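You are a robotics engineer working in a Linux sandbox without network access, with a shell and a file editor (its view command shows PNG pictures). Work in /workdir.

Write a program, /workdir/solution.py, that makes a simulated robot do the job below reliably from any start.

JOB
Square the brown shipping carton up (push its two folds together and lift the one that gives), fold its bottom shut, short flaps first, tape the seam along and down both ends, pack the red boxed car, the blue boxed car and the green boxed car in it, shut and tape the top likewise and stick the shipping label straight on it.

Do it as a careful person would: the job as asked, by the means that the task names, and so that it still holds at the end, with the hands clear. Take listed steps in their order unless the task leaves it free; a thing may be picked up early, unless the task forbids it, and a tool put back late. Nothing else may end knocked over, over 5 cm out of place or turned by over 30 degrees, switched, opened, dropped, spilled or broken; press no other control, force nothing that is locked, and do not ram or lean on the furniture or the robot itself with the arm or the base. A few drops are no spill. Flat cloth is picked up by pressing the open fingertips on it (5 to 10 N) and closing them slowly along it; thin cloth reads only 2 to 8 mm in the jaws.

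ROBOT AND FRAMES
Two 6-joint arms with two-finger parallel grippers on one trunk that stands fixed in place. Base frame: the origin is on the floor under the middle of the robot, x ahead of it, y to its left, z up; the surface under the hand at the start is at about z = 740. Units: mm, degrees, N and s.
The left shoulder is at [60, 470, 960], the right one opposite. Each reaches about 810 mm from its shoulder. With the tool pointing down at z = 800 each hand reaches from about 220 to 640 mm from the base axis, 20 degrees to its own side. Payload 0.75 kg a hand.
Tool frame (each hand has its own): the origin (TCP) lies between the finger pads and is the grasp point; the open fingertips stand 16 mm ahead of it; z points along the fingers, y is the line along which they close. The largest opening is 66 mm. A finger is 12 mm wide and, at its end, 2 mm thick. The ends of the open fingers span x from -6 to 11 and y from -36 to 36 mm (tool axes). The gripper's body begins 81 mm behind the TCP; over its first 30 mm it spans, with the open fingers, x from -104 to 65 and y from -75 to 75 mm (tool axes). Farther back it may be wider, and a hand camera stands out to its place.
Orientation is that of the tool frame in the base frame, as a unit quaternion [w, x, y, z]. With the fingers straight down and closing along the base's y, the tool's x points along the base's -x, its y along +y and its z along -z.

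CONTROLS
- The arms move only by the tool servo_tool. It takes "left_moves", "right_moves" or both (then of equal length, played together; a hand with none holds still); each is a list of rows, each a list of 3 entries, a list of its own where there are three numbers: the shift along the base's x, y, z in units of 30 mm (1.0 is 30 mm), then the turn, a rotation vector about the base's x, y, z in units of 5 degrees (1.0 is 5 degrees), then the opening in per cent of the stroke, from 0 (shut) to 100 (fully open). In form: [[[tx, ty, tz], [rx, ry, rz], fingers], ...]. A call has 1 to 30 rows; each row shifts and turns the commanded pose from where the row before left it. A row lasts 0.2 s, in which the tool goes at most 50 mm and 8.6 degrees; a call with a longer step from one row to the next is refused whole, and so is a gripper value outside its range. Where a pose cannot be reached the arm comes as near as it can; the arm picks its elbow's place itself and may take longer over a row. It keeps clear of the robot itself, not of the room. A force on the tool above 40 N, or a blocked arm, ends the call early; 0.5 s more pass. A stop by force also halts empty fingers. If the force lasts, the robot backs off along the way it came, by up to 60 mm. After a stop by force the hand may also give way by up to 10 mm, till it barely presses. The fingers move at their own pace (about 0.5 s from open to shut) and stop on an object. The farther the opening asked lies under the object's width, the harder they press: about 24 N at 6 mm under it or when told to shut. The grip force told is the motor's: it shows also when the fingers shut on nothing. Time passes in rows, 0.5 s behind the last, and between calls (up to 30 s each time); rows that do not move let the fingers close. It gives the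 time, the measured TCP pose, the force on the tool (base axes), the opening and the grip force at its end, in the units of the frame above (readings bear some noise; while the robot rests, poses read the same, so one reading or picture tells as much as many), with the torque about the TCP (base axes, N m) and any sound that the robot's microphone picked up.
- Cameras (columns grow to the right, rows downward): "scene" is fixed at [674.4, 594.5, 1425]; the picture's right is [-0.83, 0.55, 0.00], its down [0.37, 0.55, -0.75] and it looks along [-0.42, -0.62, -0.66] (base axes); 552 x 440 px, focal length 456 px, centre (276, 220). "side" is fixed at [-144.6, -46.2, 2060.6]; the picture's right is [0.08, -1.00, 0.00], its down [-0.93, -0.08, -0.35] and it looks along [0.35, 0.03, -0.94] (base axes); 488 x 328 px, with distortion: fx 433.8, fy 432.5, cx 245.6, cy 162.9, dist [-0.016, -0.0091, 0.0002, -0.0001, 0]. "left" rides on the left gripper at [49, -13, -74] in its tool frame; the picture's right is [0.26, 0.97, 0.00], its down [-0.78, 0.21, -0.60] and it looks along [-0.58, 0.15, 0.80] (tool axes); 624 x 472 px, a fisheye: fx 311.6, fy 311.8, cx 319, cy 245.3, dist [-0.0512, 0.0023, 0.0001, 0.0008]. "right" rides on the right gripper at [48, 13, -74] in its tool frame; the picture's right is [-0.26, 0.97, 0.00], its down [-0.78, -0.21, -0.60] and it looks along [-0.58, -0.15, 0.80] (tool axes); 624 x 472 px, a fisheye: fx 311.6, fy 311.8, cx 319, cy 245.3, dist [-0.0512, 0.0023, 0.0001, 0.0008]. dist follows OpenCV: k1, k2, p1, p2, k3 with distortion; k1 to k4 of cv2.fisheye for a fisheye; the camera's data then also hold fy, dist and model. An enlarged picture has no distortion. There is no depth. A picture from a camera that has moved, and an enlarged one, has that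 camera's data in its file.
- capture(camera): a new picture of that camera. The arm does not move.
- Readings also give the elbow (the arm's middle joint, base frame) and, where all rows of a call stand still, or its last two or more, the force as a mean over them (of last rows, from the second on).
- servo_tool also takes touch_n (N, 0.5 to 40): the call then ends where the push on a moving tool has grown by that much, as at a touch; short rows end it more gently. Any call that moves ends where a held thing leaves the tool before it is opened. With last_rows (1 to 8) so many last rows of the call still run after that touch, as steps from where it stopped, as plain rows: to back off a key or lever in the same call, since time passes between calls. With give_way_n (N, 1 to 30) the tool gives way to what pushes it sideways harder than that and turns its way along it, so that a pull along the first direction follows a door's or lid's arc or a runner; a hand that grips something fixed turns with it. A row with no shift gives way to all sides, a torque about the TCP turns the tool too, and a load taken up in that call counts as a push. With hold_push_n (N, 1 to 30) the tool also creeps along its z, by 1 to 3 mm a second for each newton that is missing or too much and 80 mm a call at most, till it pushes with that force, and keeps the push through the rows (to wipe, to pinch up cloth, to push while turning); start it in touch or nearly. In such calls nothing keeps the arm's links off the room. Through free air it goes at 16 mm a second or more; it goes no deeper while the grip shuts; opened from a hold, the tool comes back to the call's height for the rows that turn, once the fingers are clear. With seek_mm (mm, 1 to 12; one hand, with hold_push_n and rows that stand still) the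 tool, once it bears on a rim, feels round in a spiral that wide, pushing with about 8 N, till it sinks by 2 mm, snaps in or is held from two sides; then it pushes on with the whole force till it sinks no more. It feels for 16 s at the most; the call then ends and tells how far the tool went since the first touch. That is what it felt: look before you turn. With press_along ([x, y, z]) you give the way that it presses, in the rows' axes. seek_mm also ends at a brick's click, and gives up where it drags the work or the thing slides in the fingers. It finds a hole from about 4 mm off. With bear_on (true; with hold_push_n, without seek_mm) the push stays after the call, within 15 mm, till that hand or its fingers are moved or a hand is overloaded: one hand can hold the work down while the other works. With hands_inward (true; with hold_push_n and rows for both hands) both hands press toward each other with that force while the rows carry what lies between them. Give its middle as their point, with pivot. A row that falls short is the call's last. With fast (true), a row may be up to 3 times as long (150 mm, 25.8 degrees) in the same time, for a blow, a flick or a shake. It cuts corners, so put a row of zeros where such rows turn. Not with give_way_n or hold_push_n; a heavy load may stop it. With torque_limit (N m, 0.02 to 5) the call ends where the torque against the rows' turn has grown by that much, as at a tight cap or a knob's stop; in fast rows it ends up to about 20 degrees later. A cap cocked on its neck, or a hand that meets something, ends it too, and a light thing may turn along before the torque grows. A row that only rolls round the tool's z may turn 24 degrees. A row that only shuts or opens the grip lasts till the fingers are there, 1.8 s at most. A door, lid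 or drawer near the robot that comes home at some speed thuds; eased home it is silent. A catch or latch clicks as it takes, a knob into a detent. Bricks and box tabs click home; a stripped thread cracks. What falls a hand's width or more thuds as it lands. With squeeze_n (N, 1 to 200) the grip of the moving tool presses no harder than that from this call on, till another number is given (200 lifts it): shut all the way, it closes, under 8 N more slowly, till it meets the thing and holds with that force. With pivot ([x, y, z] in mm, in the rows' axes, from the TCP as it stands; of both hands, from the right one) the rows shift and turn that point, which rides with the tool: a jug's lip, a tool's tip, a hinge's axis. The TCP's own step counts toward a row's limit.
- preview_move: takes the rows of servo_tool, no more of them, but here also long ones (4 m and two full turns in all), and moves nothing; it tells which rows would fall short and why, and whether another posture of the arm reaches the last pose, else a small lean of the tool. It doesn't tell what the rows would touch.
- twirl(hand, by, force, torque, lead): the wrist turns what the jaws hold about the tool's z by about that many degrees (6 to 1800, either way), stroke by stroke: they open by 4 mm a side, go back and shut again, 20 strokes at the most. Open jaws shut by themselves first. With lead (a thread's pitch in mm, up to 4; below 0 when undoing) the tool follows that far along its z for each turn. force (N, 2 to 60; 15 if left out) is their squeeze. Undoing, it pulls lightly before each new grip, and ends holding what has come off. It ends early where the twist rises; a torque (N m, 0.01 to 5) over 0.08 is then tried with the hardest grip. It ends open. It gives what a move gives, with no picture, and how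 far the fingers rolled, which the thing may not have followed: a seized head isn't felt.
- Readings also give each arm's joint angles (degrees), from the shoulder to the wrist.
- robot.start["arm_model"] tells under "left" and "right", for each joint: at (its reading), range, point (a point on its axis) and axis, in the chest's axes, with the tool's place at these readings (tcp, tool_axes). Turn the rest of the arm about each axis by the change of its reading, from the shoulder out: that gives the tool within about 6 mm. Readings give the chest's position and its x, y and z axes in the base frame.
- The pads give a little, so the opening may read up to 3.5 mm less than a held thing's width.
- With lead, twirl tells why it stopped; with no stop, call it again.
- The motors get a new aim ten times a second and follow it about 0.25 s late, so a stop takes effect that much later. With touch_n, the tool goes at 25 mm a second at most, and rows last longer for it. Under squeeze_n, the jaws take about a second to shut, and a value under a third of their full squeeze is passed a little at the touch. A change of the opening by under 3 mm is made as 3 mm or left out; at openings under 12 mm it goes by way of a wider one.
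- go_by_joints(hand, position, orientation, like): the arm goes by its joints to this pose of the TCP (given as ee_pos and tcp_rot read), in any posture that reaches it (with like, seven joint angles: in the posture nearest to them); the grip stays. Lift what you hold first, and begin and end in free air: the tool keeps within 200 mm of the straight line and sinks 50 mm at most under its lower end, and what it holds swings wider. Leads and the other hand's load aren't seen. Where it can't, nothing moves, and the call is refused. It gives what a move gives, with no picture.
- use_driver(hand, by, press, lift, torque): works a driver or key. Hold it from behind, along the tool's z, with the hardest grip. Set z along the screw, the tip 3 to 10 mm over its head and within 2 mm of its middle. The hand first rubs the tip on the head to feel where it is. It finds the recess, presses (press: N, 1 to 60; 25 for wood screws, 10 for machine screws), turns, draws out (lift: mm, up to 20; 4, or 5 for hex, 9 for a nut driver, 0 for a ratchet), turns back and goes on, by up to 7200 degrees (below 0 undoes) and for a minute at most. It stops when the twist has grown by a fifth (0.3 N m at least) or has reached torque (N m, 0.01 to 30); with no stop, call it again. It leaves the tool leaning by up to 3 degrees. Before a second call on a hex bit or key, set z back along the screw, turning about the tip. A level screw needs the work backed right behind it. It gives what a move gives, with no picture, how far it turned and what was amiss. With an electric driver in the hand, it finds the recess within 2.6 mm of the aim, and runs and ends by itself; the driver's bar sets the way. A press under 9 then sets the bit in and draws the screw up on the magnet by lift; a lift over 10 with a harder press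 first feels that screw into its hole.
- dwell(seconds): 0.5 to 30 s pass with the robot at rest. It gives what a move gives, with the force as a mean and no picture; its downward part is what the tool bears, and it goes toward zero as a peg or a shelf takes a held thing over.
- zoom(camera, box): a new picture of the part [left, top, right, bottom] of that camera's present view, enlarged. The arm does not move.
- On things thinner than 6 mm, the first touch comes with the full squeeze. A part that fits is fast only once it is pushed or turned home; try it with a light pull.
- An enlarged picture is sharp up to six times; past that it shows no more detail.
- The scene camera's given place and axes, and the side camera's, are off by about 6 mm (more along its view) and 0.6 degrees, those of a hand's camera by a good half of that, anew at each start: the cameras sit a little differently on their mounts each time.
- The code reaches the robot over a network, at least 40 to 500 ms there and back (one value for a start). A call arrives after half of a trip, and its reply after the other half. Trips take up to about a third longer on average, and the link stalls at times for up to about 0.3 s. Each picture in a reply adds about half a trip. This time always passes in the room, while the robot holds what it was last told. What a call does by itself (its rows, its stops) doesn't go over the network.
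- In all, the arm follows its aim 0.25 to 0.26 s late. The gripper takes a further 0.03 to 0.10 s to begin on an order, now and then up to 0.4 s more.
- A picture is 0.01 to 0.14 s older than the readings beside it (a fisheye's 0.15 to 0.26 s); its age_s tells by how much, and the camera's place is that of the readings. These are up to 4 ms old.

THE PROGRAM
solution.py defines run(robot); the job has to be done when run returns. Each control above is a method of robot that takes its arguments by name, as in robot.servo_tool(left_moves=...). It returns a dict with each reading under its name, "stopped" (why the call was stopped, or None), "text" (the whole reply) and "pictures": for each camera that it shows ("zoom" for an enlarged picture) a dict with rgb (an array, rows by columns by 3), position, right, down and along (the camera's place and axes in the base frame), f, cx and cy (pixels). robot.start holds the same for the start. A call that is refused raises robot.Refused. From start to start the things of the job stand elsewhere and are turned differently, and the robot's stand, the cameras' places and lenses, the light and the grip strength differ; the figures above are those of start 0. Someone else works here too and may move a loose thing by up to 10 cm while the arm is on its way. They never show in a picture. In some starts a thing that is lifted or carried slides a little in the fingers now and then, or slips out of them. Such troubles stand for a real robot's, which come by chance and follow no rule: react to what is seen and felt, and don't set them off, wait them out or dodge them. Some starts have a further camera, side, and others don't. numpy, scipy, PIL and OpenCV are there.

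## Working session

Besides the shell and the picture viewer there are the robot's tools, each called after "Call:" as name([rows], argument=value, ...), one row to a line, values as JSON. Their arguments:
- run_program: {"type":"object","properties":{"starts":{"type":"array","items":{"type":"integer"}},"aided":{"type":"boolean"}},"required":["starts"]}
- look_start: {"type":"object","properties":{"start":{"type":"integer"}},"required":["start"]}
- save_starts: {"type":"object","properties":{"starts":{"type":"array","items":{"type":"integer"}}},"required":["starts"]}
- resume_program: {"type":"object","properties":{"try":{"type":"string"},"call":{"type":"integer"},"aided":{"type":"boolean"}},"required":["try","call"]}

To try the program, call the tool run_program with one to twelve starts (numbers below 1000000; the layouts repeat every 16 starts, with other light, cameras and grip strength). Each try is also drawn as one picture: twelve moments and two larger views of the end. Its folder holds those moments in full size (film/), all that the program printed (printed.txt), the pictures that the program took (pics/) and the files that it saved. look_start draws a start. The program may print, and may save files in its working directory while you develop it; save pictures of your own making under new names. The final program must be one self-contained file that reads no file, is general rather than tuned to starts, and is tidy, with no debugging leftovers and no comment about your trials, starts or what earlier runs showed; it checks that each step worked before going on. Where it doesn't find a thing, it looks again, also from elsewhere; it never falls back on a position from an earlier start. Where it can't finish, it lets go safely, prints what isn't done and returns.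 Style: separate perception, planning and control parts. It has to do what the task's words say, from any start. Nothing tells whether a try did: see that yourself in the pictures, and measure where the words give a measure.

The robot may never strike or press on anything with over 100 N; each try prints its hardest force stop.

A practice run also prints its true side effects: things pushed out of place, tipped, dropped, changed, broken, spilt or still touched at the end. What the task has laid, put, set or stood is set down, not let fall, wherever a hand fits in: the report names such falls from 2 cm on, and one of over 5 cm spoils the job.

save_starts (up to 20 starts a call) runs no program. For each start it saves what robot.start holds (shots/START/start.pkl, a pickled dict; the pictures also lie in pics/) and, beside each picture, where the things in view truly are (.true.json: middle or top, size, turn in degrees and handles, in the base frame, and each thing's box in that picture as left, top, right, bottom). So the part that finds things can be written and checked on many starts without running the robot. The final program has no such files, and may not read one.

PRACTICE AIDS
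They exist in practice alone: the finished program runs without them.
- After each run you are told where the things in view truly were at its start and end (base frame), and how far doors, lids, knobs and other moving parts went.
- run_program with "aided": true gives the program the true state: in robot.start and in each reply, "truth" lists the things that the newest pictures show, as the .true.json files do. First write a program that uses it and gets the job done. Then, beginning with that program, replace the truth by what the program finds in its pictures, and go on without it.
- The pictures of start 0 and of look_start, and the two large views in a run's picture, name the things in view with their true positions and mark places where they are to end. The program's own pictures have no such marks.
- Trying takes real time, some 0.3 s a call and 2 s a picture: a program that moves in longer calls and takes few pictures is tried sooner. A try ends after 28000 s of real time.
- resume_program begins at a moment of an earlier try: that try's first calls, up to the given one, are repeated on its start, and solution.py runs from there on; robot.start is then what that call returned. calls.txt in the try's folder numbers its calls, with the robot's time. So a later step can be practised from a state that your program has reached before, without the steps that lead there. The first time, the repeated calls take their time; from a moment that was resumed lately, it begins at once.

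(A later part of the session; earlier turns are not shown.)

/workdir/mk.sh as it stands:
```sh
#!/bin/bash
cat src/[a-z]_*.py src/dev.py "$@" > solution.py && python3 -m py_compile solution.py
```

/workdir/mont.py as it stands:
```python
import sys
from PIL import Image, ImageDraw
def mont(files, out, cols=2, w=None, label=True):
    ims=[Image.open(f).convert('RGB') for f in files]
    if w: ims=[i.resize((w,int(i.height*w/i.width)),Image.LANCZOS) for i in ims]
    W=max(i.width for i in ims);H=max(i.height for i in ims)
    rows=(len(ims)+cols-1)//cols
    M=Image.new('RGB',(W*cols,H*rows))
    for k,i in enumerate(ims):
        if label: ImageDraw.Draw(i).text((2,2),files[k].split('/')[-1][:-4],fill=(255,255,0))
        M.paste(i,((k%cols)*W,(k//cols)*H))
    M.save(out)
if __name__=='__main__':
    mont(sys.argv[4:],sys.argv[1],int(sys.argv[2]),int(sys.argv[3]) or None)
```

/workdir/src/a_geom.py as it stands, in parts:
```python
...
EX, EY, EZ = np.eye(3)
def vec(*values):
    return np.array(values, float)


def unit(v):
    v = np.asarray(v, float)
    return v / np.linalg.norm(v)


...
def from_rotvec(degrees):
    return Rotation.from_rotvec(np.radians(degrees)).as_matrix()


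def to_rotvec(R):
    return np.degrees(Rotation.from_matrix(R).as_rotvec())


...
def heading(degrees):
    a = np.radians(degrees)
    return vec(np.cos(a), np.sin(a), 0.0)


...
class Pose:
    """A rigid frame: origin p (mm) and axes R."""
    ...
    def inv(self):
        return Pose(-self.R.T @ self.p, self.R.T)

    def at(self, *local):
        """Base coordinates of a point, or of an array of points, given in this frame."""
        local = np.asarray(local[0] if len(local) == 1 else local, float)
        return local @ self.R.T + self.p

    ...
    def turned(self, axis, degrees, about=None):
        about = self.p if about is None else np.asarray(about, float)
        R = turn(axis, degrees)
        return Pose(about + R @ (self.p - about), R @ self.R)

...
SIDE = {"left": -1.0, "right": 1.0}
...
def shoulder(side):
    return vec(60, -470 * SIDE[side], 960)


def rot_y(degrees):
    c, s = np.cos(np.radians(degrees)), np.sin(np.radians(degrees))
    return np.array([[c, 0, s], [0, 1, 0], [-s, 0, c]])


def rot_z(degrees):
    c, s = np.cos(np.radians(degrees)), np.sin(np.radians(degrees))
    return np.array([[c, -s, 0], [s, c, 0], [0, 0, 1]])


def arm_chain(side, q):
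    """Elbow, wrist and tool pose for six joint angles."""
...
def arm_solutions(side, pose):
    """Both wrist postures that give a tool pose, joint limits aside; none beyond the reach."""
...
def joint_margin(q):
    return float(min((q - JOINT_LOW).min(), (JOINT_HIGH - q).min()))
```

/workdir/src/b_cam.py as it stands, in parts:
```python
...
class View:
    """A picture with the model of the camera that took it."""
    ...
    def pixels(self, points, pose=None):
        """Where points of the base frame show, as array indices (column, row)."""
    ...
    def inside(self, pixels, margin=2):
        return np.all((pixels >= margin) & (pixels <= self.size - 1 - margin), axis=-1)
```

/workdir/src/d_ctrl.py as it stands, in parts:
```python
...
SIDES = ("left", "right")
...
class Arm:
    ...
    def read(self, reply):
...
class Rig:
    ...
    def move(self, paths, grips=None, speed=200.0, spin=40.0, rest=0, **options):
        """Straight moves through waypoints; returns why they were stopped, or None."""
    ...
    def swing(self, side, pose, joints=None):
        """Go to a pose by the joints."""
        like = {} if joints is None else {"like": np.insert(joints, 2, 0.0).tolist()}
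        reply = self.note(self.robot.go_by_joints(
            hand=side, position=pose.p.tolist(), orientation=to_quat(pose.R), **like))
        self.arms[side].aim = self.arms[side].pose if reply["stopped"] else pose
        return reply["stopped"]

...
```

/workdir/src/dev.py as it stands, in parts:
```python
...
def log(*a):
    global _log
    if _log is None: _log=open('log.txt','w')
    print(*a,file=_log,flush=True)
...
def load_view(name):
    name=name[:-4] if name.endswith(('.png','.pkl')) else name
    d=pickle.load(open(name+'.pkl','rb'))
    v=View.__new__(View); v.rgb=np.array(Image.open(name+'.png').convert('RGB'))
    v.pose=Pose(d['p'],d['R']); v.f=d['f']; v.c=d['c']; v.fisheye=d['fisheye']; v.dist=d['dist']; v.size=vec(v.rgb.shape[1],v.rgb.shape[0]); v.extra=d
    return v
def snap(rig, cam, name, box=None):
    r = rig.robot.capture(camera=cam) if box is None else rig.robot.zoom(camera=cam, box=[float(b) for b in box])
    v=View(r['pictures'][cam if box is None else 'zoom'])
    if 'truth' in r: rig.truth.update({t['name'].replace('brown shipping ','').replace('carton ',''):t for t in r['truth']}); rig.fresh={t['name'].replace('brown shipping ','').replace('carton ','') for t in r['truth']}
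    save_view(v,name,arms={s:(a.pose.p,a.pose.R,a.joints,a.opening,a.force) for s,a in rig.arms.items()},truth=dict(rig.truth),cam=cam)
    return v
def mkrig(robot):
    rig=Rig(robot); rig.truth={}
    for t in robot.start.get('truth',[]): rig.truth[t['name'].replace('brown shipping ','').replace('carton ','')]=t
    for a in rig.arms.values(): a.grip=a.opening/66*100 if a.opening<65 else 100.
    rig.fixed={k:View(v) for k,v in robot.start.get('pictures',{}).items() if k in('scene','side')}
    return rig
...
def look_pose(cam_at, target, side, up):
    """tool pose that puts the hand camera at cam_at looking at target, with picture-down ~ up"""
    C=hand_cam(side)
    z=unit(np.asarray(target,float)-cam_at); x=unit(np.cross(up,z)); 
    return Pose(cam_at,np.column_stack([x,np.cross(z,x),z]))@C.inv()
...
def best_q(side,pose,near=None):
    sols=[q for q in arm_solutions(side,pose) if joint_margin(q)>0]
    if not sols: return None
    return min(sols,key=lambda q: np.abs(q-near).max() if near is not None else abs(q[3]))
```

```bash
cd /workdir; ls runs/005_start2/*.png | xargs -n1 basename | tr '\n' ' '; python3 mont.py m.png 3 600 runs/005_start2/z*.png
```

```text
film.png r0.png r1.png r2.png r3.png r4.png r5.png r6.png r7.png r8.png z0.png z1.png z2.png z3.png z4.png z5.png z6.png z7.png z8.png 
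```

View /workdir/m.png

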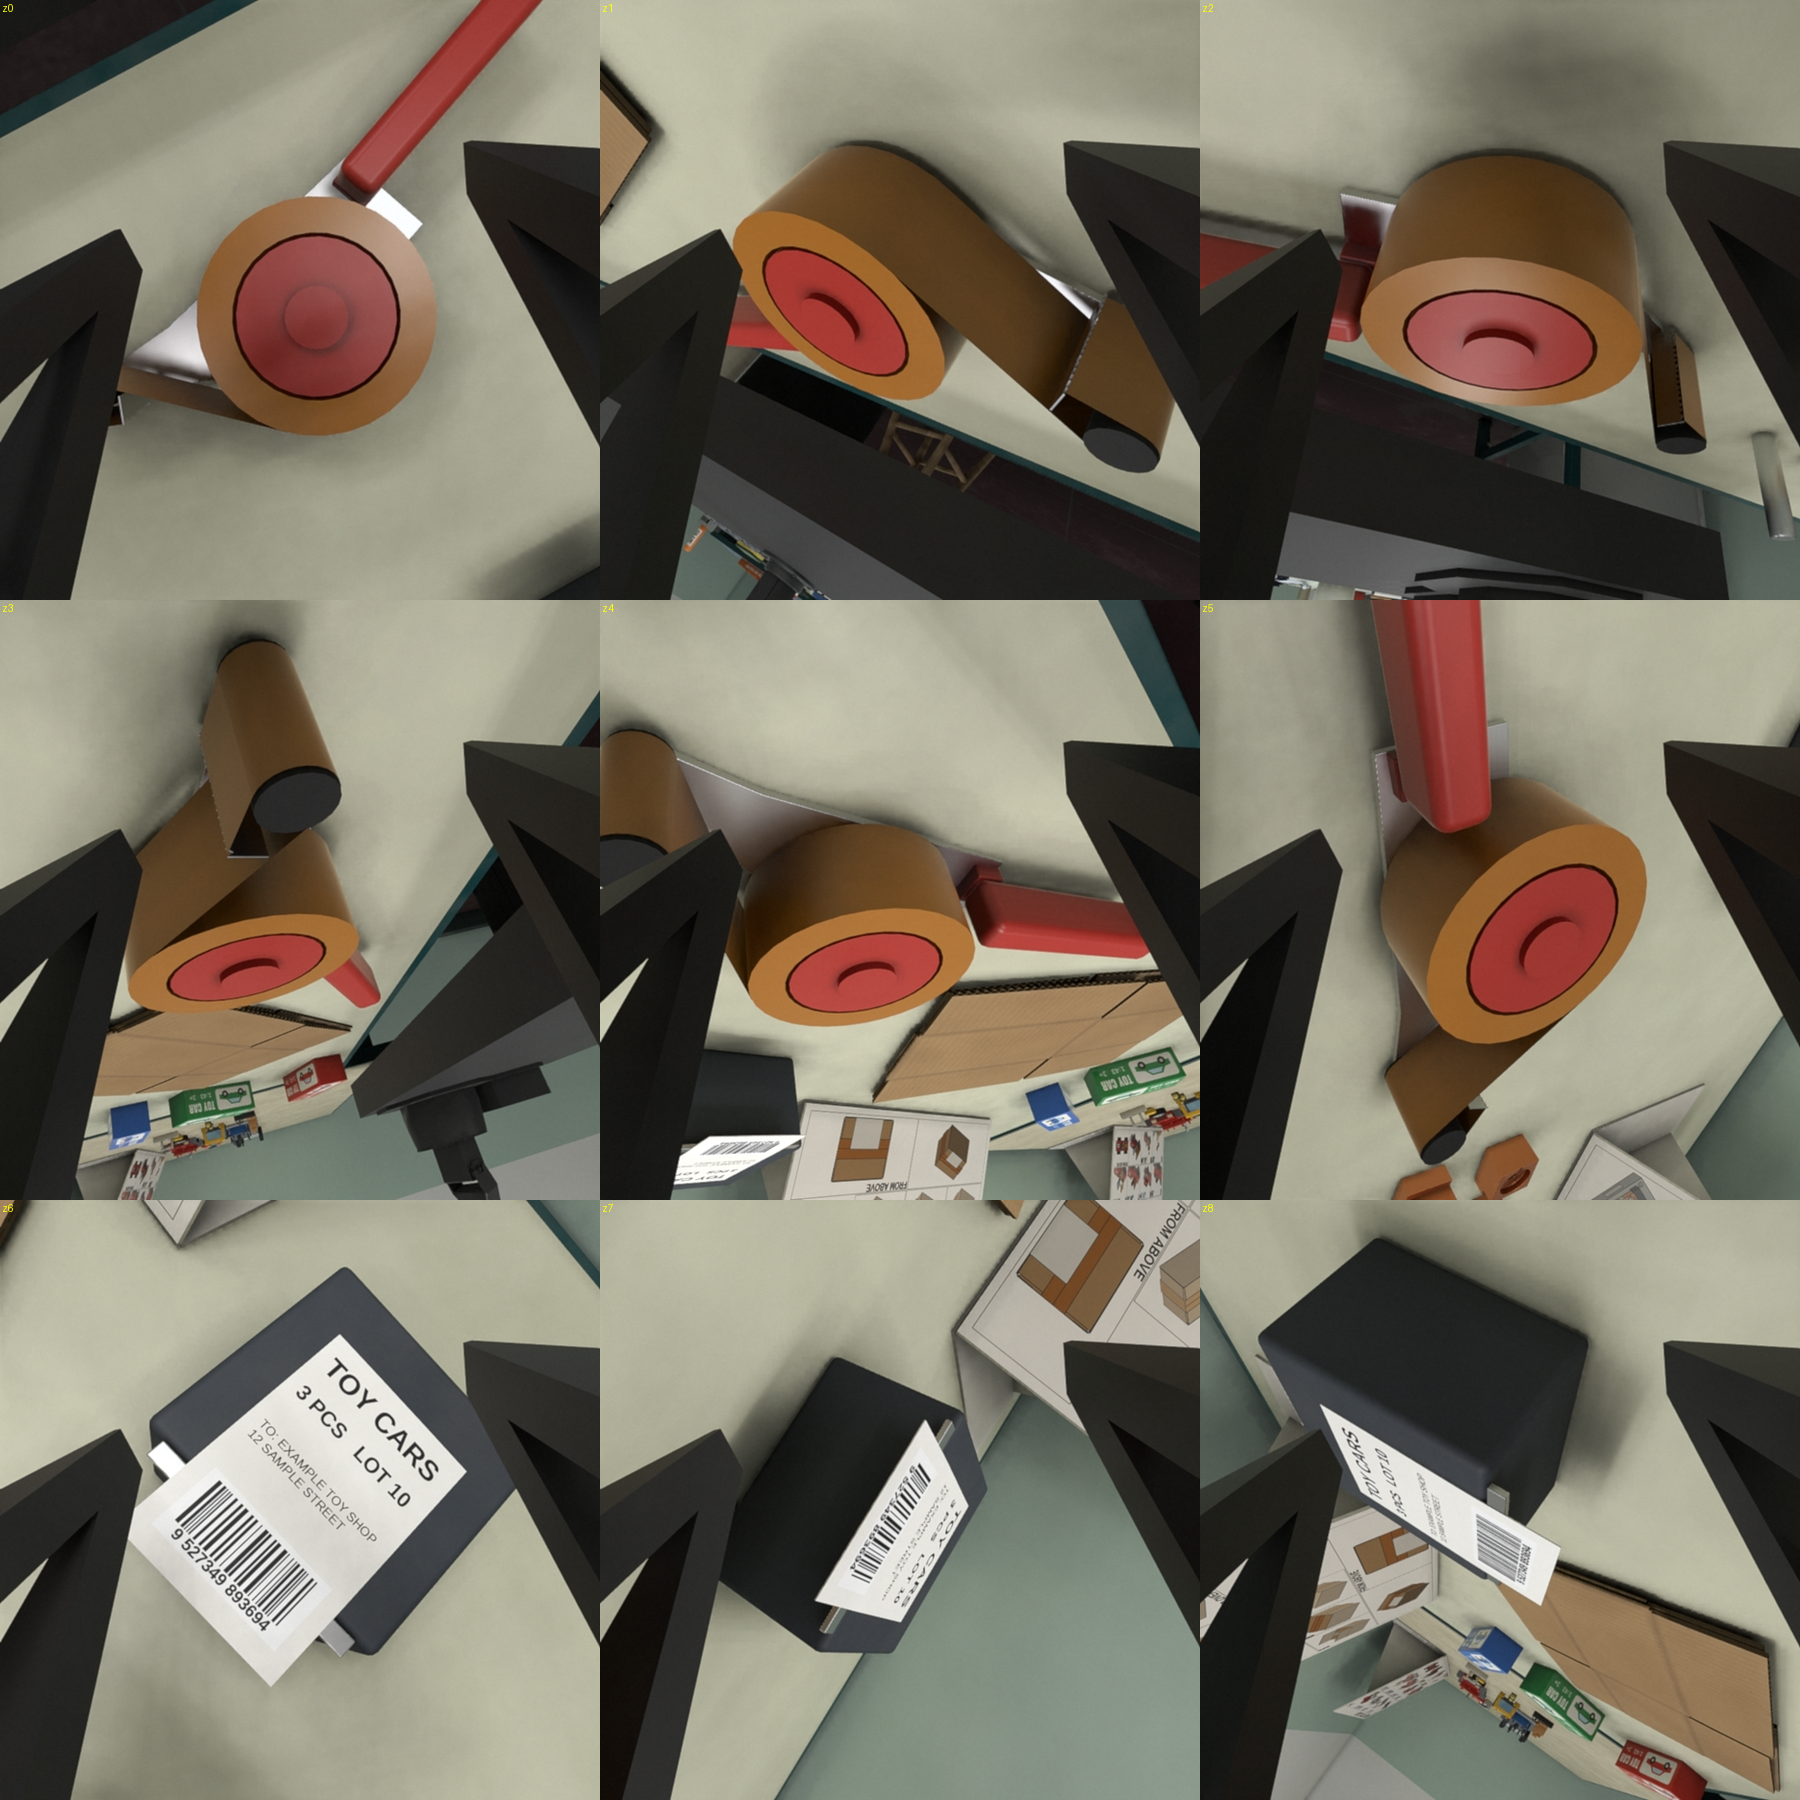

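```bash
cd /workdir; cat > exp/e3.py <<'E'
def run(robot):
    rig=mkrig(robot)
    t=rig.truth['carton']; u=heading(t['yaw']); C=vec(*t['centre'])+u*72
    rng=np.random.default_rng(1)
    park={'left':Pose((250,520,1050),rot_y(180)),'right':Pose((250,-520,1050),rot_y(180))}
    rig.move(park,rest=1)
    for c in rig.fixed:
        snap(rig,c,c); px=rig.fixed[c].pixels(C); w=rig.fixed[c].f[0]*270/np.linalg.norm(C-rig.fixed[c].pose.p)
        snap(rig,c,c+'z',[px[0]-w,px[1]-w*.75,px[0]+w,px[1]+w*.75])
    for side in SIDES:
        n=0; a=rig.arms[side]
        while n<26:
            el=rng.uniform(35,90); d=rng.uniform(260,400)
            cam=C+(heading(rng.uniform(0,360))*np.cos(np.radians(el))+EZ*np.sin(np.radians(el)))*d
            P=look_pose(cam,C+np.append(rng.normal(0,25,2),0),side,heading(rng.uniform(0,360))).turned(EZ,0)
            P=Pose(P.p,P.R); P=P.turned(P.y,-12,about=cam)
            q=best_q(side,P,a.joints)
            if q is None or joint_margin(q)<8 or abs(q[3])>130 or q[2]<35: continue
            e,w,_=arm_chain(side,q)
            if min(P.p[2],w[2])<900 or max(P.p[0],w[0])>560 or w[0]<100 or np.abs(q-a.joints).max()>150: continue
            try: s=rig.swing(side,P,q)
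            except robot.Refused as e: log(e); continue
            s=rig.move({side:P},rest=2); log(side,n,a.joints,s)
            snap(rig,side,f'{side}{n:02d}'); n+=1
        rig.swing(side,park[side],best_q(side,park[side]))
E
./mk.sh exp/e3.py
```

```text
(no output)
```

Call:
run_program(starts=[8,9], aided=true)

```text
start 8: the program ran to its end; ended at 204 s after 163 calls; force stops 0; side effects: none; picture: runs/006_start8/film.png
truly, at the start (base frame, mm): brown shipping carton middle [378.0, 77.0, 742.0], turned -94.0 degrees; red boxed car middle [311.0, 351.0, 761.0], turned -67.0 degrees; brown shipping carton inside top [331.0, 80.0, 816.0], turned -94.0 degrees; blue boxed car middle [420.0, 283.0, 761.0], turned 87.0 degrees; green boxed car middle [566.0, 316.0, 761.0], turned 82.0 degrees; shipping label middle [557.0, -245.0, 815.0], turned -60.0 degrees; brown shipping carton back wall middle [369.0, -67.0, 751.0], turned to 178.0 degrees (shut 90.0, open 0.0); brown shipping carton back bottom flap middle [279.0, -62.0, 751.0], turned to 0.0 degrees (shut 90.0, open 0.0); brown shipping carton back top flap middle [459.0, -73.0, 751.0], turned to 0.0 degrees (shut 90.0, open 0.0); brown shipping carton left wall middle [380.0, 105.0, 748.0], turned to 2.0 degrees (shut 90.0, open 0.0); brown shipping carton front bottom flap middle [288.0, 83.0, 742.0], turned to 0.0 degrees (shut 90.0, open 0.0); brown shipping carton left bottom flap middle [294.0, 110.0, 748.0], turned to 0.0 degrees (shut 90.0, open 0.0); brown shipping carton front top flap middle [468.0, 71.0, 742.0], turned to 0.0 degrees (shut 90.0, open 0.0); brown shipping carton left top flap middle [466.0, 99.0, 748.0], turned to 0.0 degrees (shut 90.0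, open 0.0); label feeder middle [580.0, -232.0, 777.0], turned -60.0 degrees; red tape gun middle [354.0, -334.0, 769.0], turned -70.0 degrees
truly, at the end (base frame, mm): brown shipping carton middle [378.0, 77.0, 742.0], turned -94.0 degrees; red boxed car middle [311.0, 351.0, 761.0], turned -67.0 degrees; brown shipping carton inside top [331.0, 80.0, 816.0], turned -94.0 degrees; blue boxed car middle [420.0, 283.0, 761.0], turned 87.0 degrees; green boxed car middle [566.0, 316.0, 761.0], turned 82.0 degrees; shipping label middle [557.0, -245.0, 815.0], turned -60.0 degrees; guide pillar middle [355.0, -595.0, 775.0], turned -90.0 degrees; guide pillar middle [355.0, -655.0, 775.0], turned -90.0 degrees; red tape gun middle [354.0, -334.0, 769.0], turned -70.0 degrees; cavity insert middle [435.0, -600.0, 753.0], turned 86.0 degrees; cavity insert middle [435.0, -675.0, 753.0], turned -90.0 degrees; clamp bar middle [330.0, -755.0, 746.0], turned -3.0 degrees; cavity insert middle [510.0, -600.0, 753.0], turned -87.0 degrees; cavity insert middle [510.0, -675.0, 753.0], turned 94.0 degrees
truly, parts that move: brown shipping carton back wall turns from 90 (shut) to 0 (open) degrees: 178 at the start, 178 to 178 on the way, 178 at the end; brown shipping carton back bottom flap turns from 90 (shut) to 0 (open) degrees: 0 at the start, 0 to 0 on the way, 0 at the end; brown shipping carton back top flap turns from 90 (shut) to 0 (open) degrees: 0 at the start, 0 to 0 on the way, 0 at the end; brown shipping carton left wall turns from 90 (shut) to 0 (open) degrees: 2 at the start, 2 to 2 on the way, 2 at the end; brown shipping carton front bottom flap turns from 90 (shut) to 0 (open) degrees: 0 at the start, 0 to 0 on the way, 0 at the end; brown shipping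 carton left bottom flap turns from 90 (shut) to 0 (open) degrees: 0 at the start, 0 to 0 on the way, 0 at the end; brown shipping carton front top flap turns from 90 (shut) to 0 (open) degrees: 0 at the start, 0 to 0 on the way, 0 at the end; brown shipping carton left top flap turns from 90 (shut) to 0 (open) degrees: 0 at the start, 0 to 0 on the way, 0 at the end

start 9: the program ran to its end; ended at 202 s after 163 calls; force stops 0; side effects: none; picture: runs/006_start9/film.png
truly, at the start (base frame, mm): brown shipping carton middle [379.0, 103.0, 742.0], turned -64.0 degrees; red boxed car middle [347.0, 313.0, 761.0], turned -91.0 degrees; brown shipping carton inside top [337.0, 82.0, 816.0], turned -64.0 degrees; blue boxed car middle [464.0, 335.0, 761.0], turned 89.0 degrees; green boxed car middle [599.0, 337.0, 761.0], turned -129.0 degrees; shipping label middle [571.0, -284.0, 815.0], turned -86.0 degrees; brown shipping carton back bottom flap middle [362.0, -67.0, 751.0], turned to 0.0 degrees (shut 90.0, open 0.0); brown shipping carton back wall middle [443.0, -27.0, 751.0], turned to 178.0 degrees (shut 90.0, open 0.0); brown shipping carton front bottom flap middle [298.0, 63.0, 742.0], turned to 0.0 degrees (shut 90.0, open 0.0); brown shipping carton left bottom flap middle [289.0, 90.0, 749.0], turned to 0.0 degrees (shut 90.0, open 0.0); brown shipping carton left wall middle [367.0, 128.0, 749.0], turned to 2.0 degrees (shut 90.0, open 0.0); brown shipping carton back top flap middle [524.0, 13.0, 751.0], turned to 0.0 degrees (shut 90.0, open 0.0); brown shipping carton front top flap middle [460.0, 143.0, 742.0], turned to 0.0 degrees (shut 90.0, open 0.0); brown shipping carton left top flap middle [444.0, 166.0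, 749.0], turned to 0.0 degrees (shut 90.0, open 0.0); red tape gun middle [403.0, -301.0, 769.0], turned -81.0 degrees; label feeder middle [597.0, -282.0, 777.0], turned -86.0 degrees
truly, at the end (base frame, mm): brown shipping carton middle [379.0, 103.0, 742.0], turned -64.0 degrees; red boxed car middle [347.0, 313.0, 761.0], turned -91.0 degrees; brown shipping carton inside top [337.0, 82.0, 816.0], turned -64.0 degrees; blue boxed car middle [464.0, 335.0, 761.0], turned 89.0 degrees; green boxed car middle [599.0, 337.0, 761.0], turned -129.0 degrees; shipping label middle [571.0, -284.0, 815.0], turned -86.0 degrees; guide pillar middle [355.0, -545.0, 775.0], turned -90.0 degrees; guide pillar middle [355.0, -605.0, 775.0], turned -90.0 degrees; cavity insert middle [435.0, -550.0, 753.0], turned 86.0 degrees; clamp bar middle [330.0, -705.0, 746.0], turned -3.0 degrees; cavity insert middle [435.0, -625.0, 753.0], turned -90.0 degrees; red tape gun middle [403.0, -301.0, 769.0], turned -81.0 degrees; cavity insert middle [510.0, -550.0, 753.0], turned -87.0 degrees; cavity insert middle [510.0, -625.0, 753.0], turned 94.0 degrees; mould bolster middle [477.0, -780.0, 767.0], turned -90.0 degrees
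truly, parts that move: brown shipping carton back bottom flap turns from 90 (shut) to 0 (open) degrees: 0 at the start, 0 to 0 on the way, 0 at the end; brown shipping carton back wall turns from 90 (shut) to 0 (open) degrees: 178 at the start, 178 to 178 on the way, 178 at the end; brown shipping carton front bottom flap turns from 90 (shut) to 0 (open) degrees: 0 at the start, 0 to 0 on the way, 0 at the end; brown shipping carton left bottom flap turns from 90 (shut) to 0 (open) degrees: 0 at the start, 0 to 0 on the way, 0 at the end; brown shipping carton left wall turns from 90 (shut) to 0 (open) degrees: 2 at the start, 2 to 2 on the way, 2 at the end; brown shipping carton back top flap turns from 90 (shut) to 0 (open) degrees: 0 at the start, 0 to 0 on the way, 0 at the end; brown shipping carton front top flap turns from 90 (shut) to 0 (open) degrees: 0 at the start, 0 to 0 on the way, 0 at the end; brown shipping carton left top flap turns from 90 (shut) to 0 (open) degrees: 0 at the start, 0 to 0 on the way, 0 at the end
```

```bash
cd /workdir; cat > tl.py <<'E'
import sys,glob,os,json
exec(''.join(open(f).read() for f in sorted(glob.glob('/workdir/src/[a-z]_*.py')))+open('/workdir/src/dev.py').read())
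def rectify(v, frame, xr, yr, scale=2):
    xs=np.arange(xr[0],xr[1],1/scale); ys=np.arange(yr[1],yr[0],-1/scale)
    X,Y=np.meshgrid(xs,ys); P=frame.at(np.stack([X,Y,0*X],-1))
    px=v.pixels(P).astype(np.float32)
    return cv2.remap(v.rgb,px[...,0],px[...,1],cv2.INTER_CUBIC)
def grid(ims,cols,out='m.png',w=None):
    if w: ims=[cv2.resize(i,(w,int(i.shape[0]*w/i.shape[1])),interpolation=cv2.INTER_AREA) for i in ims]
    H=max(i.shape[0] for i in ims);W=max(i.shape[1] for i in ims); rows=(len(ims)+cols-1)//cols
    M=np.zeros((H*rows,W*cols,3),np.uint8)
    for k,i in enumerate(ims): M[(k//cols)*H:(k//cols)*H+i.shape[0],(k%cols)*W:(k%cols)*W+i.shape[1]]=i
    Image.fromarray(M).save(out)
E
python3 - <<'E'
from tl import *
d='runs/006_start8/'
F=Pose((378,77,750),rot_z(-94))
ims=[rectify(load_view(d+n),F,(-140,290),(-165,165),1.2) for n in ['sidez','scenez','left00','left01','right00','right01']]
for im in ims:
    cv2.rectangle(im,(int(40*1.2),int(40*1.2)),(int(385*1.2),int(290*1.2)),(0,255,255),1)
grid(ims,3)
E
```

```text
(no output)
```

View /workdir/m.png

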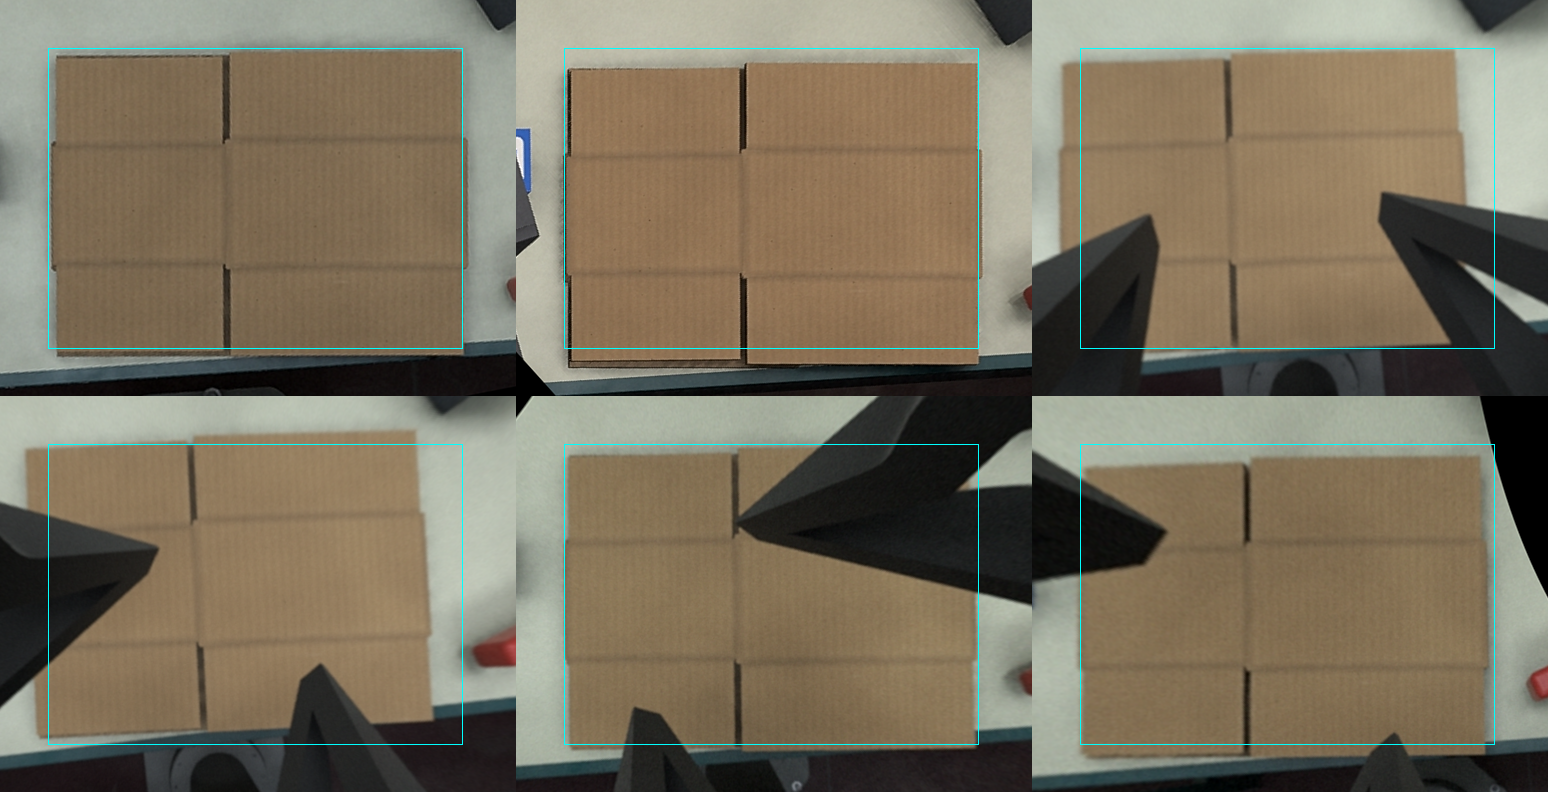

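```bash
cd /workdir; cat > cal1.py <<'E'
from tl import *
def brownness(rgb):
    x=cv2.GaussianBlur(rgb.astype(np.float32),(0,0),0.7)
    return (x[...,0]-x[...,2])/(x.sum(-1)+30)
def sample(img,px):
    px=px.astype(np.float32); sh=px.shape[:-1]; p=px.reshape(-1,1,2) if px.ndim==2 else px
    o=cv2.remap(img,p[...,0],p[...,1],cv2.INTER_LINEAR,borderMode=cv2.BORDER_REPLICATE)
    return o.reshape(sh+img.shape[2:])
def flat_edges(g):
    a,b,c,d,e,f=g  # left flap u, left wall u, right flap u, right wall u, long flap v, short flap v
    zt=lambda u: 9.5+(u+100)/145*3.3 if u<45 else 12.8
    E=[]
    for s in(-1,1):
        E+=[((a,58*s),(a,118*s),(-1,0),0.3),((c,58*s),(c,118*s),(1,0),5.3),((-92,e*s),(38,e*s),(0,s),.3),((52,e*s),(95,e*s),(0,s),.3),((105,e*s),(238,e*s),(0,s),None)]
    E+=[((b,-48),(b,48),(-1,0),.3),((d,-48),(d,48),(1,0),5.3)]
    P=[];T=[];N=[];Z=[];K=[]
    for k,(p,q,n,z0) in enumerate(E):
        p=vec(*p);q=vec(*q);m=int(np.linalg.norm(q-p)/6)+1
        for t in np.linspace(0,1,m):
            x=p+t*(q-p); 
            top=vec(*x,zt(x[0])); bot=vec(*x,z0 if z0 is not None else .3+(x[0]-100)/145*5)
            if x[0]<42 and abs(x[1])>120: top[1]=np.sign(x[1])*f
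            if x[0]>105 and abs(x[1])>120: bot[1]=np.sign(x[1])*f
            P.append([top,bot]);T.append(np.append(unit(q-p),0));N.append(vec(*n,0))
    return np.array(P),np.array(T),np.array(N)
def silh(v,pose,F,g):
    P,T,N=flat_edges(g); P=F.at(P);T=T@F.R.T;N=N@F.R.T
    px=v.pixels(P,pose); t=v.pixels(P[:,0]+T,pose)-px[:,0]; n=np.stack([t[:,1],-t[:,0]],-1); n/=np.linalg.norm(n,axis=1,keepdims=True)
    n*=np.sign(((v.pixels(P[:,0]+N,pose)-px[:,0])*n).sum(1))[:,None]
    k=(((px[:,1]-px[:,0])*n).sum(1)>0).astype(int); i=np.arange(len(k))
    return P[i,k],px[i,k],n,k
def measure(v,B,L,px,n,rng):
    s=np.arange(-rng-4,rng+4.01,.5); q=px[:,None]+n[:,None]*s[None,:,None]
    b=sample(B,q); l=sample(L,q)
    step=b[:,:-8]-b[:,8:]; ss=s[4:-4]; step=step[:,4:-4]; ss=ss[4:-4]
    k=step.argmax(1); i=np.arange(len(k)); kk=k+8
    inn=b[i,kk-8]; out=b[i,np.minimum(kk+8,len(s)-1)]
    ok=(step[i,k]>.04)&(k>0)&(k<len(ss)-1)&(l[i,np.minimum(kk+8,len(s)-1)]>90)&v.inside(px,rng*0+6)
    off=np.zeros(len(k))
    for j in np.where(ok)[0]:
        w=b[j,kk[j]-8:kk[j]+9]*l[j,kk[j]-8:kk[j]+9]*0+b[j,kk[j]-8:kk[j]+9]; mid=(max(w[:8])+out[j])/2
        c=np.where((w[:-1]>=mid)&(w[1:]<mid))[0]
        if len(c)==0: ok[j]=False; continue
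        c=c[np.abs(c-8).argmin()]; off[j]=s[kk[j]-8+c]+.5*(w[c]-mid)/(w[c]-w[c+1])
    return px+n*off[:,None],ok
def dpose(pose,x): return Pose(pose.p+x[:3],from_rotvec(x[3:])@pose.R)
G0=vec(-97,-100,242,245,125.5,123)
def fit(v,F,g=G0):
    B=brownness(v.rgb); L=v.rgb.astype(np.float32).mean(-1); x=np.zeros(6)
    for rng,sc in [(40,6),(25,4),(12,2),(6,1),(4,.6),(4,.5)]:
        X,px,n,k=silh(v,dpose(v.pose,x),F,g); m,ok=measure(v,B,L,px,n,rng)
        r=least_squares(lambda x:np.r_[((v.pixels(X[ok],dpose(v.pose,x))-m[ok])*n[ok]).sum(1),x/vec(15,15,15,5,5,5)*sc*.5],x,loss='cauchy',f_scale=sc); x=r.x
    return x,dict(m=m,ok=ok,n=n,k=k,res=np.median(np.abs(r.fun[:-6])),cnt=ok.sum())
if __name__=='__main__':
  for d in sys.argv[1:]:
    out=[]
    for f in sorted(glob.glob(d+'/left??.png')+glob.glob(d+'/right??.png')):
        v=load_view(f); t=v.extra['truth']['carton']; F=Pose(t['centre'][:2]+[740],rot_z(t['yaw']))
        x,o=fit(v,F); side=v.extra['cam']; p,R,q,_,_=v.extra['arms'][side]; T=Pose(p,R); Tt=dpose(v.pose,x)@v.pose.inv()@T
        if len(out)%3==0: print(f[-11:],q,'tcp err',Tt.p-T.p,'rot(tool)',R.T@x[3:],round(o['res'],2),o['cnt'])
        v.rgb=None; out.append((side,v,q,T,x,o,F))
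    pickle.dump([(s,v.__dict__,q,T.__dict__,x,o,F.__dict__) for s,v,q,T,x,o,F in [(a[0],a[1],*a[2:]) for a in out] if v.__dict__.update(pose=v.pose.__dict__) is None],open(d+'/cal.pkl','wb'))
E
python3 cal1.py runs/006_start8 runs/006_start9
```

```text
/left00.png [  73.4   40.5   55.1  -35.6   88.  -104.4] tcp err [-11.5 -12.7   6.1] rot(tool) [-2.2  2.6  0.6] 0.19 111
/left03.png [  31.2    7.9  108.2 -127.7  -58.5 -142.2] tcp err [-16.8   0.8   2.4] rot(tool) [-2.7  1.5  1.1] 0.13 114
/left06.png [40.1 45.1 47.4 38.9 85.  63.2] tcp err [-4.2 -3.3  1.5] rot(tool) [ 1.5 -1.8  0.9] 0.17 106
/left09.png [ 32.1   7.  112.3  41.1  39.  152.8] tcp err [-1.   0.   4.4] rot(tool) [1.5 1.5 1.5] 0.11 130
/left12.png [ 21.6  19.3 112.5  70.9  65.3   8.8] tcp err [-3.1  0.5 -3.2] rot(tool) [-1.5 -1.8  0.8] 0.14 115
/left15.png [ 25.8  38.1  58.6  35.4 100.8 -16.3] tcp err [-2.7 -3.3 -1.3] rot(tool) [-1.9 -1.5  0.2] 0.14 117
/left18.png [60.8 30.8 74.8  2.4 74.7 20.4] tcp err [ -6.1 -10.3   5.1] rot(tool) [-0.4 -2.5  1. ] 0.15 115
/left21.png [  47.8   15.4  109.  -123.6  -19.2  -90.5] tcp err [-19.7   2.2   0. ] rot(tool) [-2.8  0.9  1.4] 0.17 112
/left24.png [38.  35.5 73.6 37.3 68.2 78.9] tcp err [-4.2 -4.3  2.2] rot(tool) [ 2.1 -1.9  1.3] 0.17 94
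right01.png [ 72.5   8.  102.6 -27.5  62.3 -43.8] tcp err [ 2.3 -6.1  1.9] rot(tool) [0.9 1.  0.7] 0.18 133
right04.png [53.4 20.2 69.7 16.7 86.2 32.1] tcp err [  0.4 -10.   -1. ] rot(tool) [ 0.4 -0.2  0.8] 0.12 115
right07.png [  82.6   46.3   50.5  -48.4   89.6 -114.6] tcp err [ 3.1 -0.8  8.3] rot(tool) [-0.8  0.9  1.3] 0.15 110
right10.png [45.5 31.3 77.8 35.2 59.5 32.1] tcp err [-2.6 -5.4 -0.5] rot(tool) [0.7 0.2 1. ] 0.27 115
right13.png [  40.1    8.7  113.6   25.8   25.7 -165.1] tcp err [-2.1 -2.6  1.2] rot(tool) [-0.6 -0.1  0.1] 0.06 105
right16.png [ 83.9  24.   86.6 -32.3  79.6   4.2] tcp err [-1.  -5.1  3.5] rot(tool) [1.6 0.2 1.1] 0.18 151
right19.png [  55.3   21.7   95.3   -8.7   45.1 -121.4] tcp err [-0.1 -3.4  1.6] rot(tool) [-0.6  1.1  0.5] 0.13 89
right22.png [48.5 37.2 62.2 18.5 72.2 93.5] tcp err [-4.  -2.   1.3] rot(tool) [ 0.1 -1.1  0.7] 0.14 89
right25.png [43.1 24.3 76.  27.9 76.7 15.2] tcp err [ -1.  -13.   -6.1] rot(tool) [-0.4 -0.1  0.3] 0.21 114
/left00.png [  68.4   35.7   64.   -36.2   82.  -106.1] tcp err [ 7.2 13.7 -3. ] rot(tool) [ 1.8 -1.9  1.4] 0.24 135
/left03.png [  61.5   14.7  107.3  -39.4   37.3 -118.8] tcp err [ 9.2 12.5 -4. ] rot(tool) [ 2.3 -1.8  0.2] 0.21 124
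/left06.png [47.3 19.  89.7 12.  63.3 23.7] tcp err [ 0.3  7.4 -2.2] rot(tool) [-0.2  3.   0.7] 0.28 133
/left09.png [  32.6   -1.9  120.1   16.    35.  -155.1] tcp err [ 0.5  3.3 -3.8] rot(tool) [ 0.3 -2.2  0.2] 0.2 152
/left12.png [61.3 44.8 45.4 -0.4 90.7 66.2] tcp err [ 3.2  6.4 -1.3] rot(tool) [-2.8  2.6  0.9] 0.15 127
/left15.png [ 44.9  28.4  57.   18.5  77.1 107.3] tcp err [-1.9 -1.9 -2.5] rot(tool) [-3.1 -0.8  0.7] 0.29 142
/left18.png [ 47.1  23.8  69.5  10.1  63.9 127.5] tcp err [ 0.5 -2.5 -3.7] rot(tool) [-2.8 -2.   0.5] 0.24 153
/left21.png [  56.4   15.9   81.5  -22.2   63.6 -129. ] tcp err [ 1.2 12.5 -6.2] rot(tool) [ 1.  -1.8  0.6] 0.12 138
/left24.png [  40.5   16.1  107.8 -120.2  -25.1  -98.6] tcp err [17.7 -2.3  3.3] rot(tool) [ 2.7 -1.1  0.1] 0.23 143
right01.png [47.2 44.5 55.4 28.8 75.9 56.1] tcp err [0.7 9.  5.6] rot(tool) [-4.5 -0.4 -1.6] 0.23 132
right04.png [ 38.2  -3.1 133.2  91.5  33.   17.8] tcp err [ 3.2 -7.9 -0.9] rot(tool) [-2.7 -3.5 -1.3] 0.24 161
right07.png [  66.7   26.    90.4  -37.1   39.8 -144.1] tcp err [-5.5  8.3  3.9] rot(tool) [ 2.7  1.8 -1.1] 0.18 135
right10.png [45.1 42.5 57.8 32.5 67.1 37.2] tcp err [1.5 5.6 6.4] rot(tool) [-4.1 -2.  -1.4] 0.2 138
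right13.png [ 43.    2.7 123.3  52.6  10.1 137.6] tcp err [ 7.  -8.9  4.9] rot(tool) [-2.9  3.1 -0.7] 0.13 149
right16.png [ 55.5  31.8  71.2 -14.2  66.3 -66.9] tcp err [-3.5  3.4 -0.2] rot(tool) [ 2.2 -3.2 -1.7] 0.19 124
right19.png [34.9 50.3 46.9 39.  92.2  8.4] tcp err [-1.5  5.4  2.7] rot(tool) [-3.1 -3.7 -2.4] 0.19 132
right22.png [43.  35.9 56.6 27.2 83.8 19. ] tcp err [-1.3  4.7  3.6] rot(tool) [-3.9 -3.  -2.2] 0.17 145
right25.png [ 55.6   6.6 109.7  -0.4  45.6 -25.3] tcp err [-7.2  4.8  3. ] rot(tool) [ 0.2 -3.8 -1.3] 0.2 139
```

```bash
cd /workdir; cat > cal2.py <<'E'
from cal1 import *
np.set_printoptions(precision=2)
def torques(side,q):
    s=SIDE[side]; e,w,T=arm_chain(side,q); S=shoulder(side)
    base=rot_z(s*q[0]); fore=base@rot_y(q[1]+q[2]); r4=fore@rot_z(s*q[3])
    ax=[EZ*s,base[:,1],base[:,1],fore[:,2]*s,r4[:,1],T.z*s]; o=[S,S,e,w,w,w]
    ms=[(0.8,S+.7*(e-S),1),(0.75,e+.6*(w-e),2),(0.75,T.at(-8,0,-115),5)]
    return np.array([sum(m*np.cross(p-o[j],-9.81*EZ)@ax[j]/1000 for m,p,k in ms if k>=j) for j in range(6)])
def load(d):
    out=[]
    for s,vd,q,T,x,o,F in pickle.load(open(d+'/cal.pkl','rb')):
        v=View.__new__(View); v.__dict__=vd; v.pose=Pose(**v.pose); T=Pose(**T)
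        qq=min(arm_solutions(s,T),key=lambda a:np.abs(a-q).max())
        if o['res']<.45 and o['cnt']>70: out.append(dict(s=s,v=v,q=qq,T=T,x=x,o=o,F=Pose(**F),tau=torques(s,qq),C=T.inv()@v.pose))
    return out
def camera(r,p,feats):
    dq=p[:6].copy(); k=12
    for f,js in feats:
        val=f(r)
        for j in js: dq[j]+=p[k]*val[j]; k+=1
    return arm_chain(r['s'],r['q']+dq)[2]@r['C']@Pose(p[6:9],from_rotvec(p[9:12]))
def solve(D,feats,geo=True):
    n=12+sum(len(j) for f,j in feats)
    def unpack(p): return D[0]['F']@Pose((p[0],p[1],0),rot_z(p[2])),G0+p[3:9],{'left':p[9:9+n],'right':p[9+n:]}
    def res(p):
        F,g,A=unpack(p); P=F.at(flat_edges(g)[0]); out=[]
        for r in D:
            o=r['o'];ok=o['ok']; X=P[np.arange(len(P)),o['k']][ok]
            out.append(((r['v'].pixels(X,camera(r,A[r['s']],feats))-o['m'][ok])*o['n'][ok]).sum(1))
        return np.r_[np.concatenate(out),p[:3]*30,p[3:9]*1,p[9:]*.1]
    r=least_squares(res,np.zeros(9+2*n),loss='soft_l1',f_scale=.5,max_nfev=25)
    F,g,A=unpack(r.x); E=[]
    for d in D:
        c=camera(d,A[d['s']],feats); t=dpose(d['v'].pose,d['x']); E.append(np.r_[(c@d['C'].inv()).p-(t@d['C'].inv()).p,to_rotvec(c.R@t.R.T)])
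    print('med px',np.median(np.abs(r.fun)).round(3),'rms tcp',np.std(E,0),'geo',g,r.x[:3])
    for s in A: print('  ',s,'off',A[s][:6],'cam',A[s][6:12],'more',A[s][12:])
    return A,np.array(E)
if __name__=='__main__':
  for d in sys.argv[1:]:
    D=load(d); print(d,len(D))
    solve(D,[])
    solve(D,[(lambda r:r['tau'],[1,2,3,4])])
    solve(D,[(lambda r:r['tau'],[1,2,3,4]),(lambda r:np.tanh(r['tau']/.05),[3,4,5])])
    solve(D,[(lambda r:r['tau'],[1,2,3,4]),(lambda r:r['q']/90,range(6))])
E
sed -i 's/m=int(np.linalg.norm(q-p)\/6)+1/m=int(np.linalg.norm(q-p)\/6+.01)+1/' cal1.py; time python3 cal2.py runs/006_start8 runs/006_start9
```

```text
runs/006_start8 52
med px 0.242 rms tcp [2.08 3.69 5.73 1.05 0.3  0.21] geo [-94.07 -97.56 243.93 247.59 126.38 123.16] [ 0.    4.21 -0.23]
   left off [ 1.25  0.21 -0.4  -1.46 -2.3   0.33] cam [-0.38  1.11 -4.39 -0.01 -0.08 -0.23] more []
   right off [-0.25 -0.43  0.38 -1.26  0.4   1.25] cam [-0.55 -2.13 -1.63  0.06 -0.01 -0.09] more []
med px 0.234 rms tcp [2.07 3.73 5.71 1.06 0.29 0.21] geo [-94.71 -98.19 243.05 246.71 126.31 123.16] [ 0.    3.22 -0.2 ]
   left off [ 1.29  0.01 -0.21 -1.47 -2.3   0.48] cam [-0.37  1.28 -5.19 -0.06 -0.14 -0.17] more [ 0.03 -0.03 -0.09 -0.13]
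   right off [-0.14 -0.4   0.43 -1.25  0.4   0.94] cam [-0.16 -1.88 -1.64  0.08 -0.23  0.22] more [ 0.01 -0.03 -0.15  0.  ]
med px 0.235 rms tcp [2.06 3.75 5.7  1.06 0.29 0.21] geo [-94.74 -98.23 243.   246.66 126.3  123.15] [ 0.    3.21 -0.2 ]
   left off [ 1.29  0.04 -0.23 -1.48 -2.31  1.2 ] cam [ 0.35  1.06 -5.33 -0.1  -0.57  0.38] more [ 0.03 -0.02  0.01 -0.07 -0.03 -0.02 -0.2 ]
   right off [-0.14 -0.45  0.41 -1.24  0.39  7.72] cam [-6.34 -1.61 -1.25  0.08  3.81 -5.23] more [ 0.01 -0.02 -0.17  0.17  0.01 -0.02  0.1 ]
med px 0.222 rms tcp [2.06 3.71 5.72 1.06 0.3  0.21] geo [-96.16 -99.63 241.5  245.16 126.25 123.17] [ 0.03  2.85 -0.09]
   left off [ 1.04 -0.09  0.35 -1.48 -2.32  0.49] cam [-0.36  1.1  -4.72 -0.07 -0.14 -0.21] more [-0.   -0.1  -0.06 -0.03  0.29  0.39 -0.07 -0.01  0.03  0.03]
   right off [ 0.07 -0.19  0.01 -1.26  0.41  0.7 ] cam [-0.05 -1.84 -1.6   0.08 -0.35  0.4 ] more [ 0.01  0.02 -0.39 -0.02 -0.19 -0.13  0.02 -0.16 -0.01  0.01]
runs/006_start9 52
med px 0.319 rms tcp [2.41 2.71 1.52 0.45 0.38 0.23] geo [-101.54 -104.95  237.09  240.84  126.63  123.37] [-0.    4.39  1.57]
   left off [-1.93 -0.33  0.34  1.3   2.51 -0.7 ] cam [ 0.79 -2.79  1.09  0.02 -0.32  0.78] more []
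   right off [ 0.28 -0.24  0.21  1.82 -3.57 -2.47] cam [-0.95 -3.38 -1.18 -0.    0.98 -0.82] more []
med px 0.283 rms tcp [2.37 2.75 1.49 0.44 0.38 0.21] geo [-102.64 -106.11  235.93  239.6   126.57  123.33] [0.49 1.42 1.47]
   left off [-1.64 -0.56  0.44  1.3   2.51 -0.38] cam [ 0.93 -2.07 -0.13 -0.   -0.47  0.86] more [ 0.05 -0.   -0.18 -0.11]
   right off [ 0.44 -1.04  1.03  1.85 -3.63 -2.14] cam [-1.3  -3.41 -1.32 -0.02  1.14 -0.86] more [ 0.06 -0.09  0.19  0.01]
med px 0.277 rms tcp [2.38 2.78 1.48 0.44 0.39 0.21] geo [-102.7  -106.18  235.72  239.4   126.52  123.31] [-0.03  1.33  1.52]
   left off [-1.66 -0.63  0.42  1.32  2.52 -0.4 ] cam [ 0.84 -1.79 -0.24  0.02 -0.45  0.84] more [ 0.05  0.02 -0.17 -0.06  0.   -0.01  0.17]
   right off [ 0.49 -1.01  0.93  1.86 -3.63 -2.23] cam [-1.06 -3.41 -1.02 -0.02  1.07 -0.81] more [ 0.06 -0.07  0.19  0.3  -0.01 -0.05  0.12]
med px 0.258 rms tcp [2.36 2.77 1.59 0.44 0.35 0.22] geo [-101.74 -105.25  238.45  242.14  127.16  123.88] [0.   0.01 1.32]
   left off [-1.63 -1.07  1.17  1.3   2.49 -0.48] cam [ 0.78 -2.22 -0.66 -0.04 -0.39  0.76] more [ 0.16 -0.33 -0.35  0.12  0.31 -0.83  0.15 -0.01  0.26  0.01]
   right off [-0.25 -1.24  0.83  1.88 -3.68 -1.96] cam [-1.49 -4.3  -0.32 -0.05  1.21 -0.92] more [-0.07 -0.01 -0.21  0.14  1.05  1.87  0.44 -0.4   0.39  0.08]
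real	1m49.290s
user	2m6.918s
sys	0m0.448s
```

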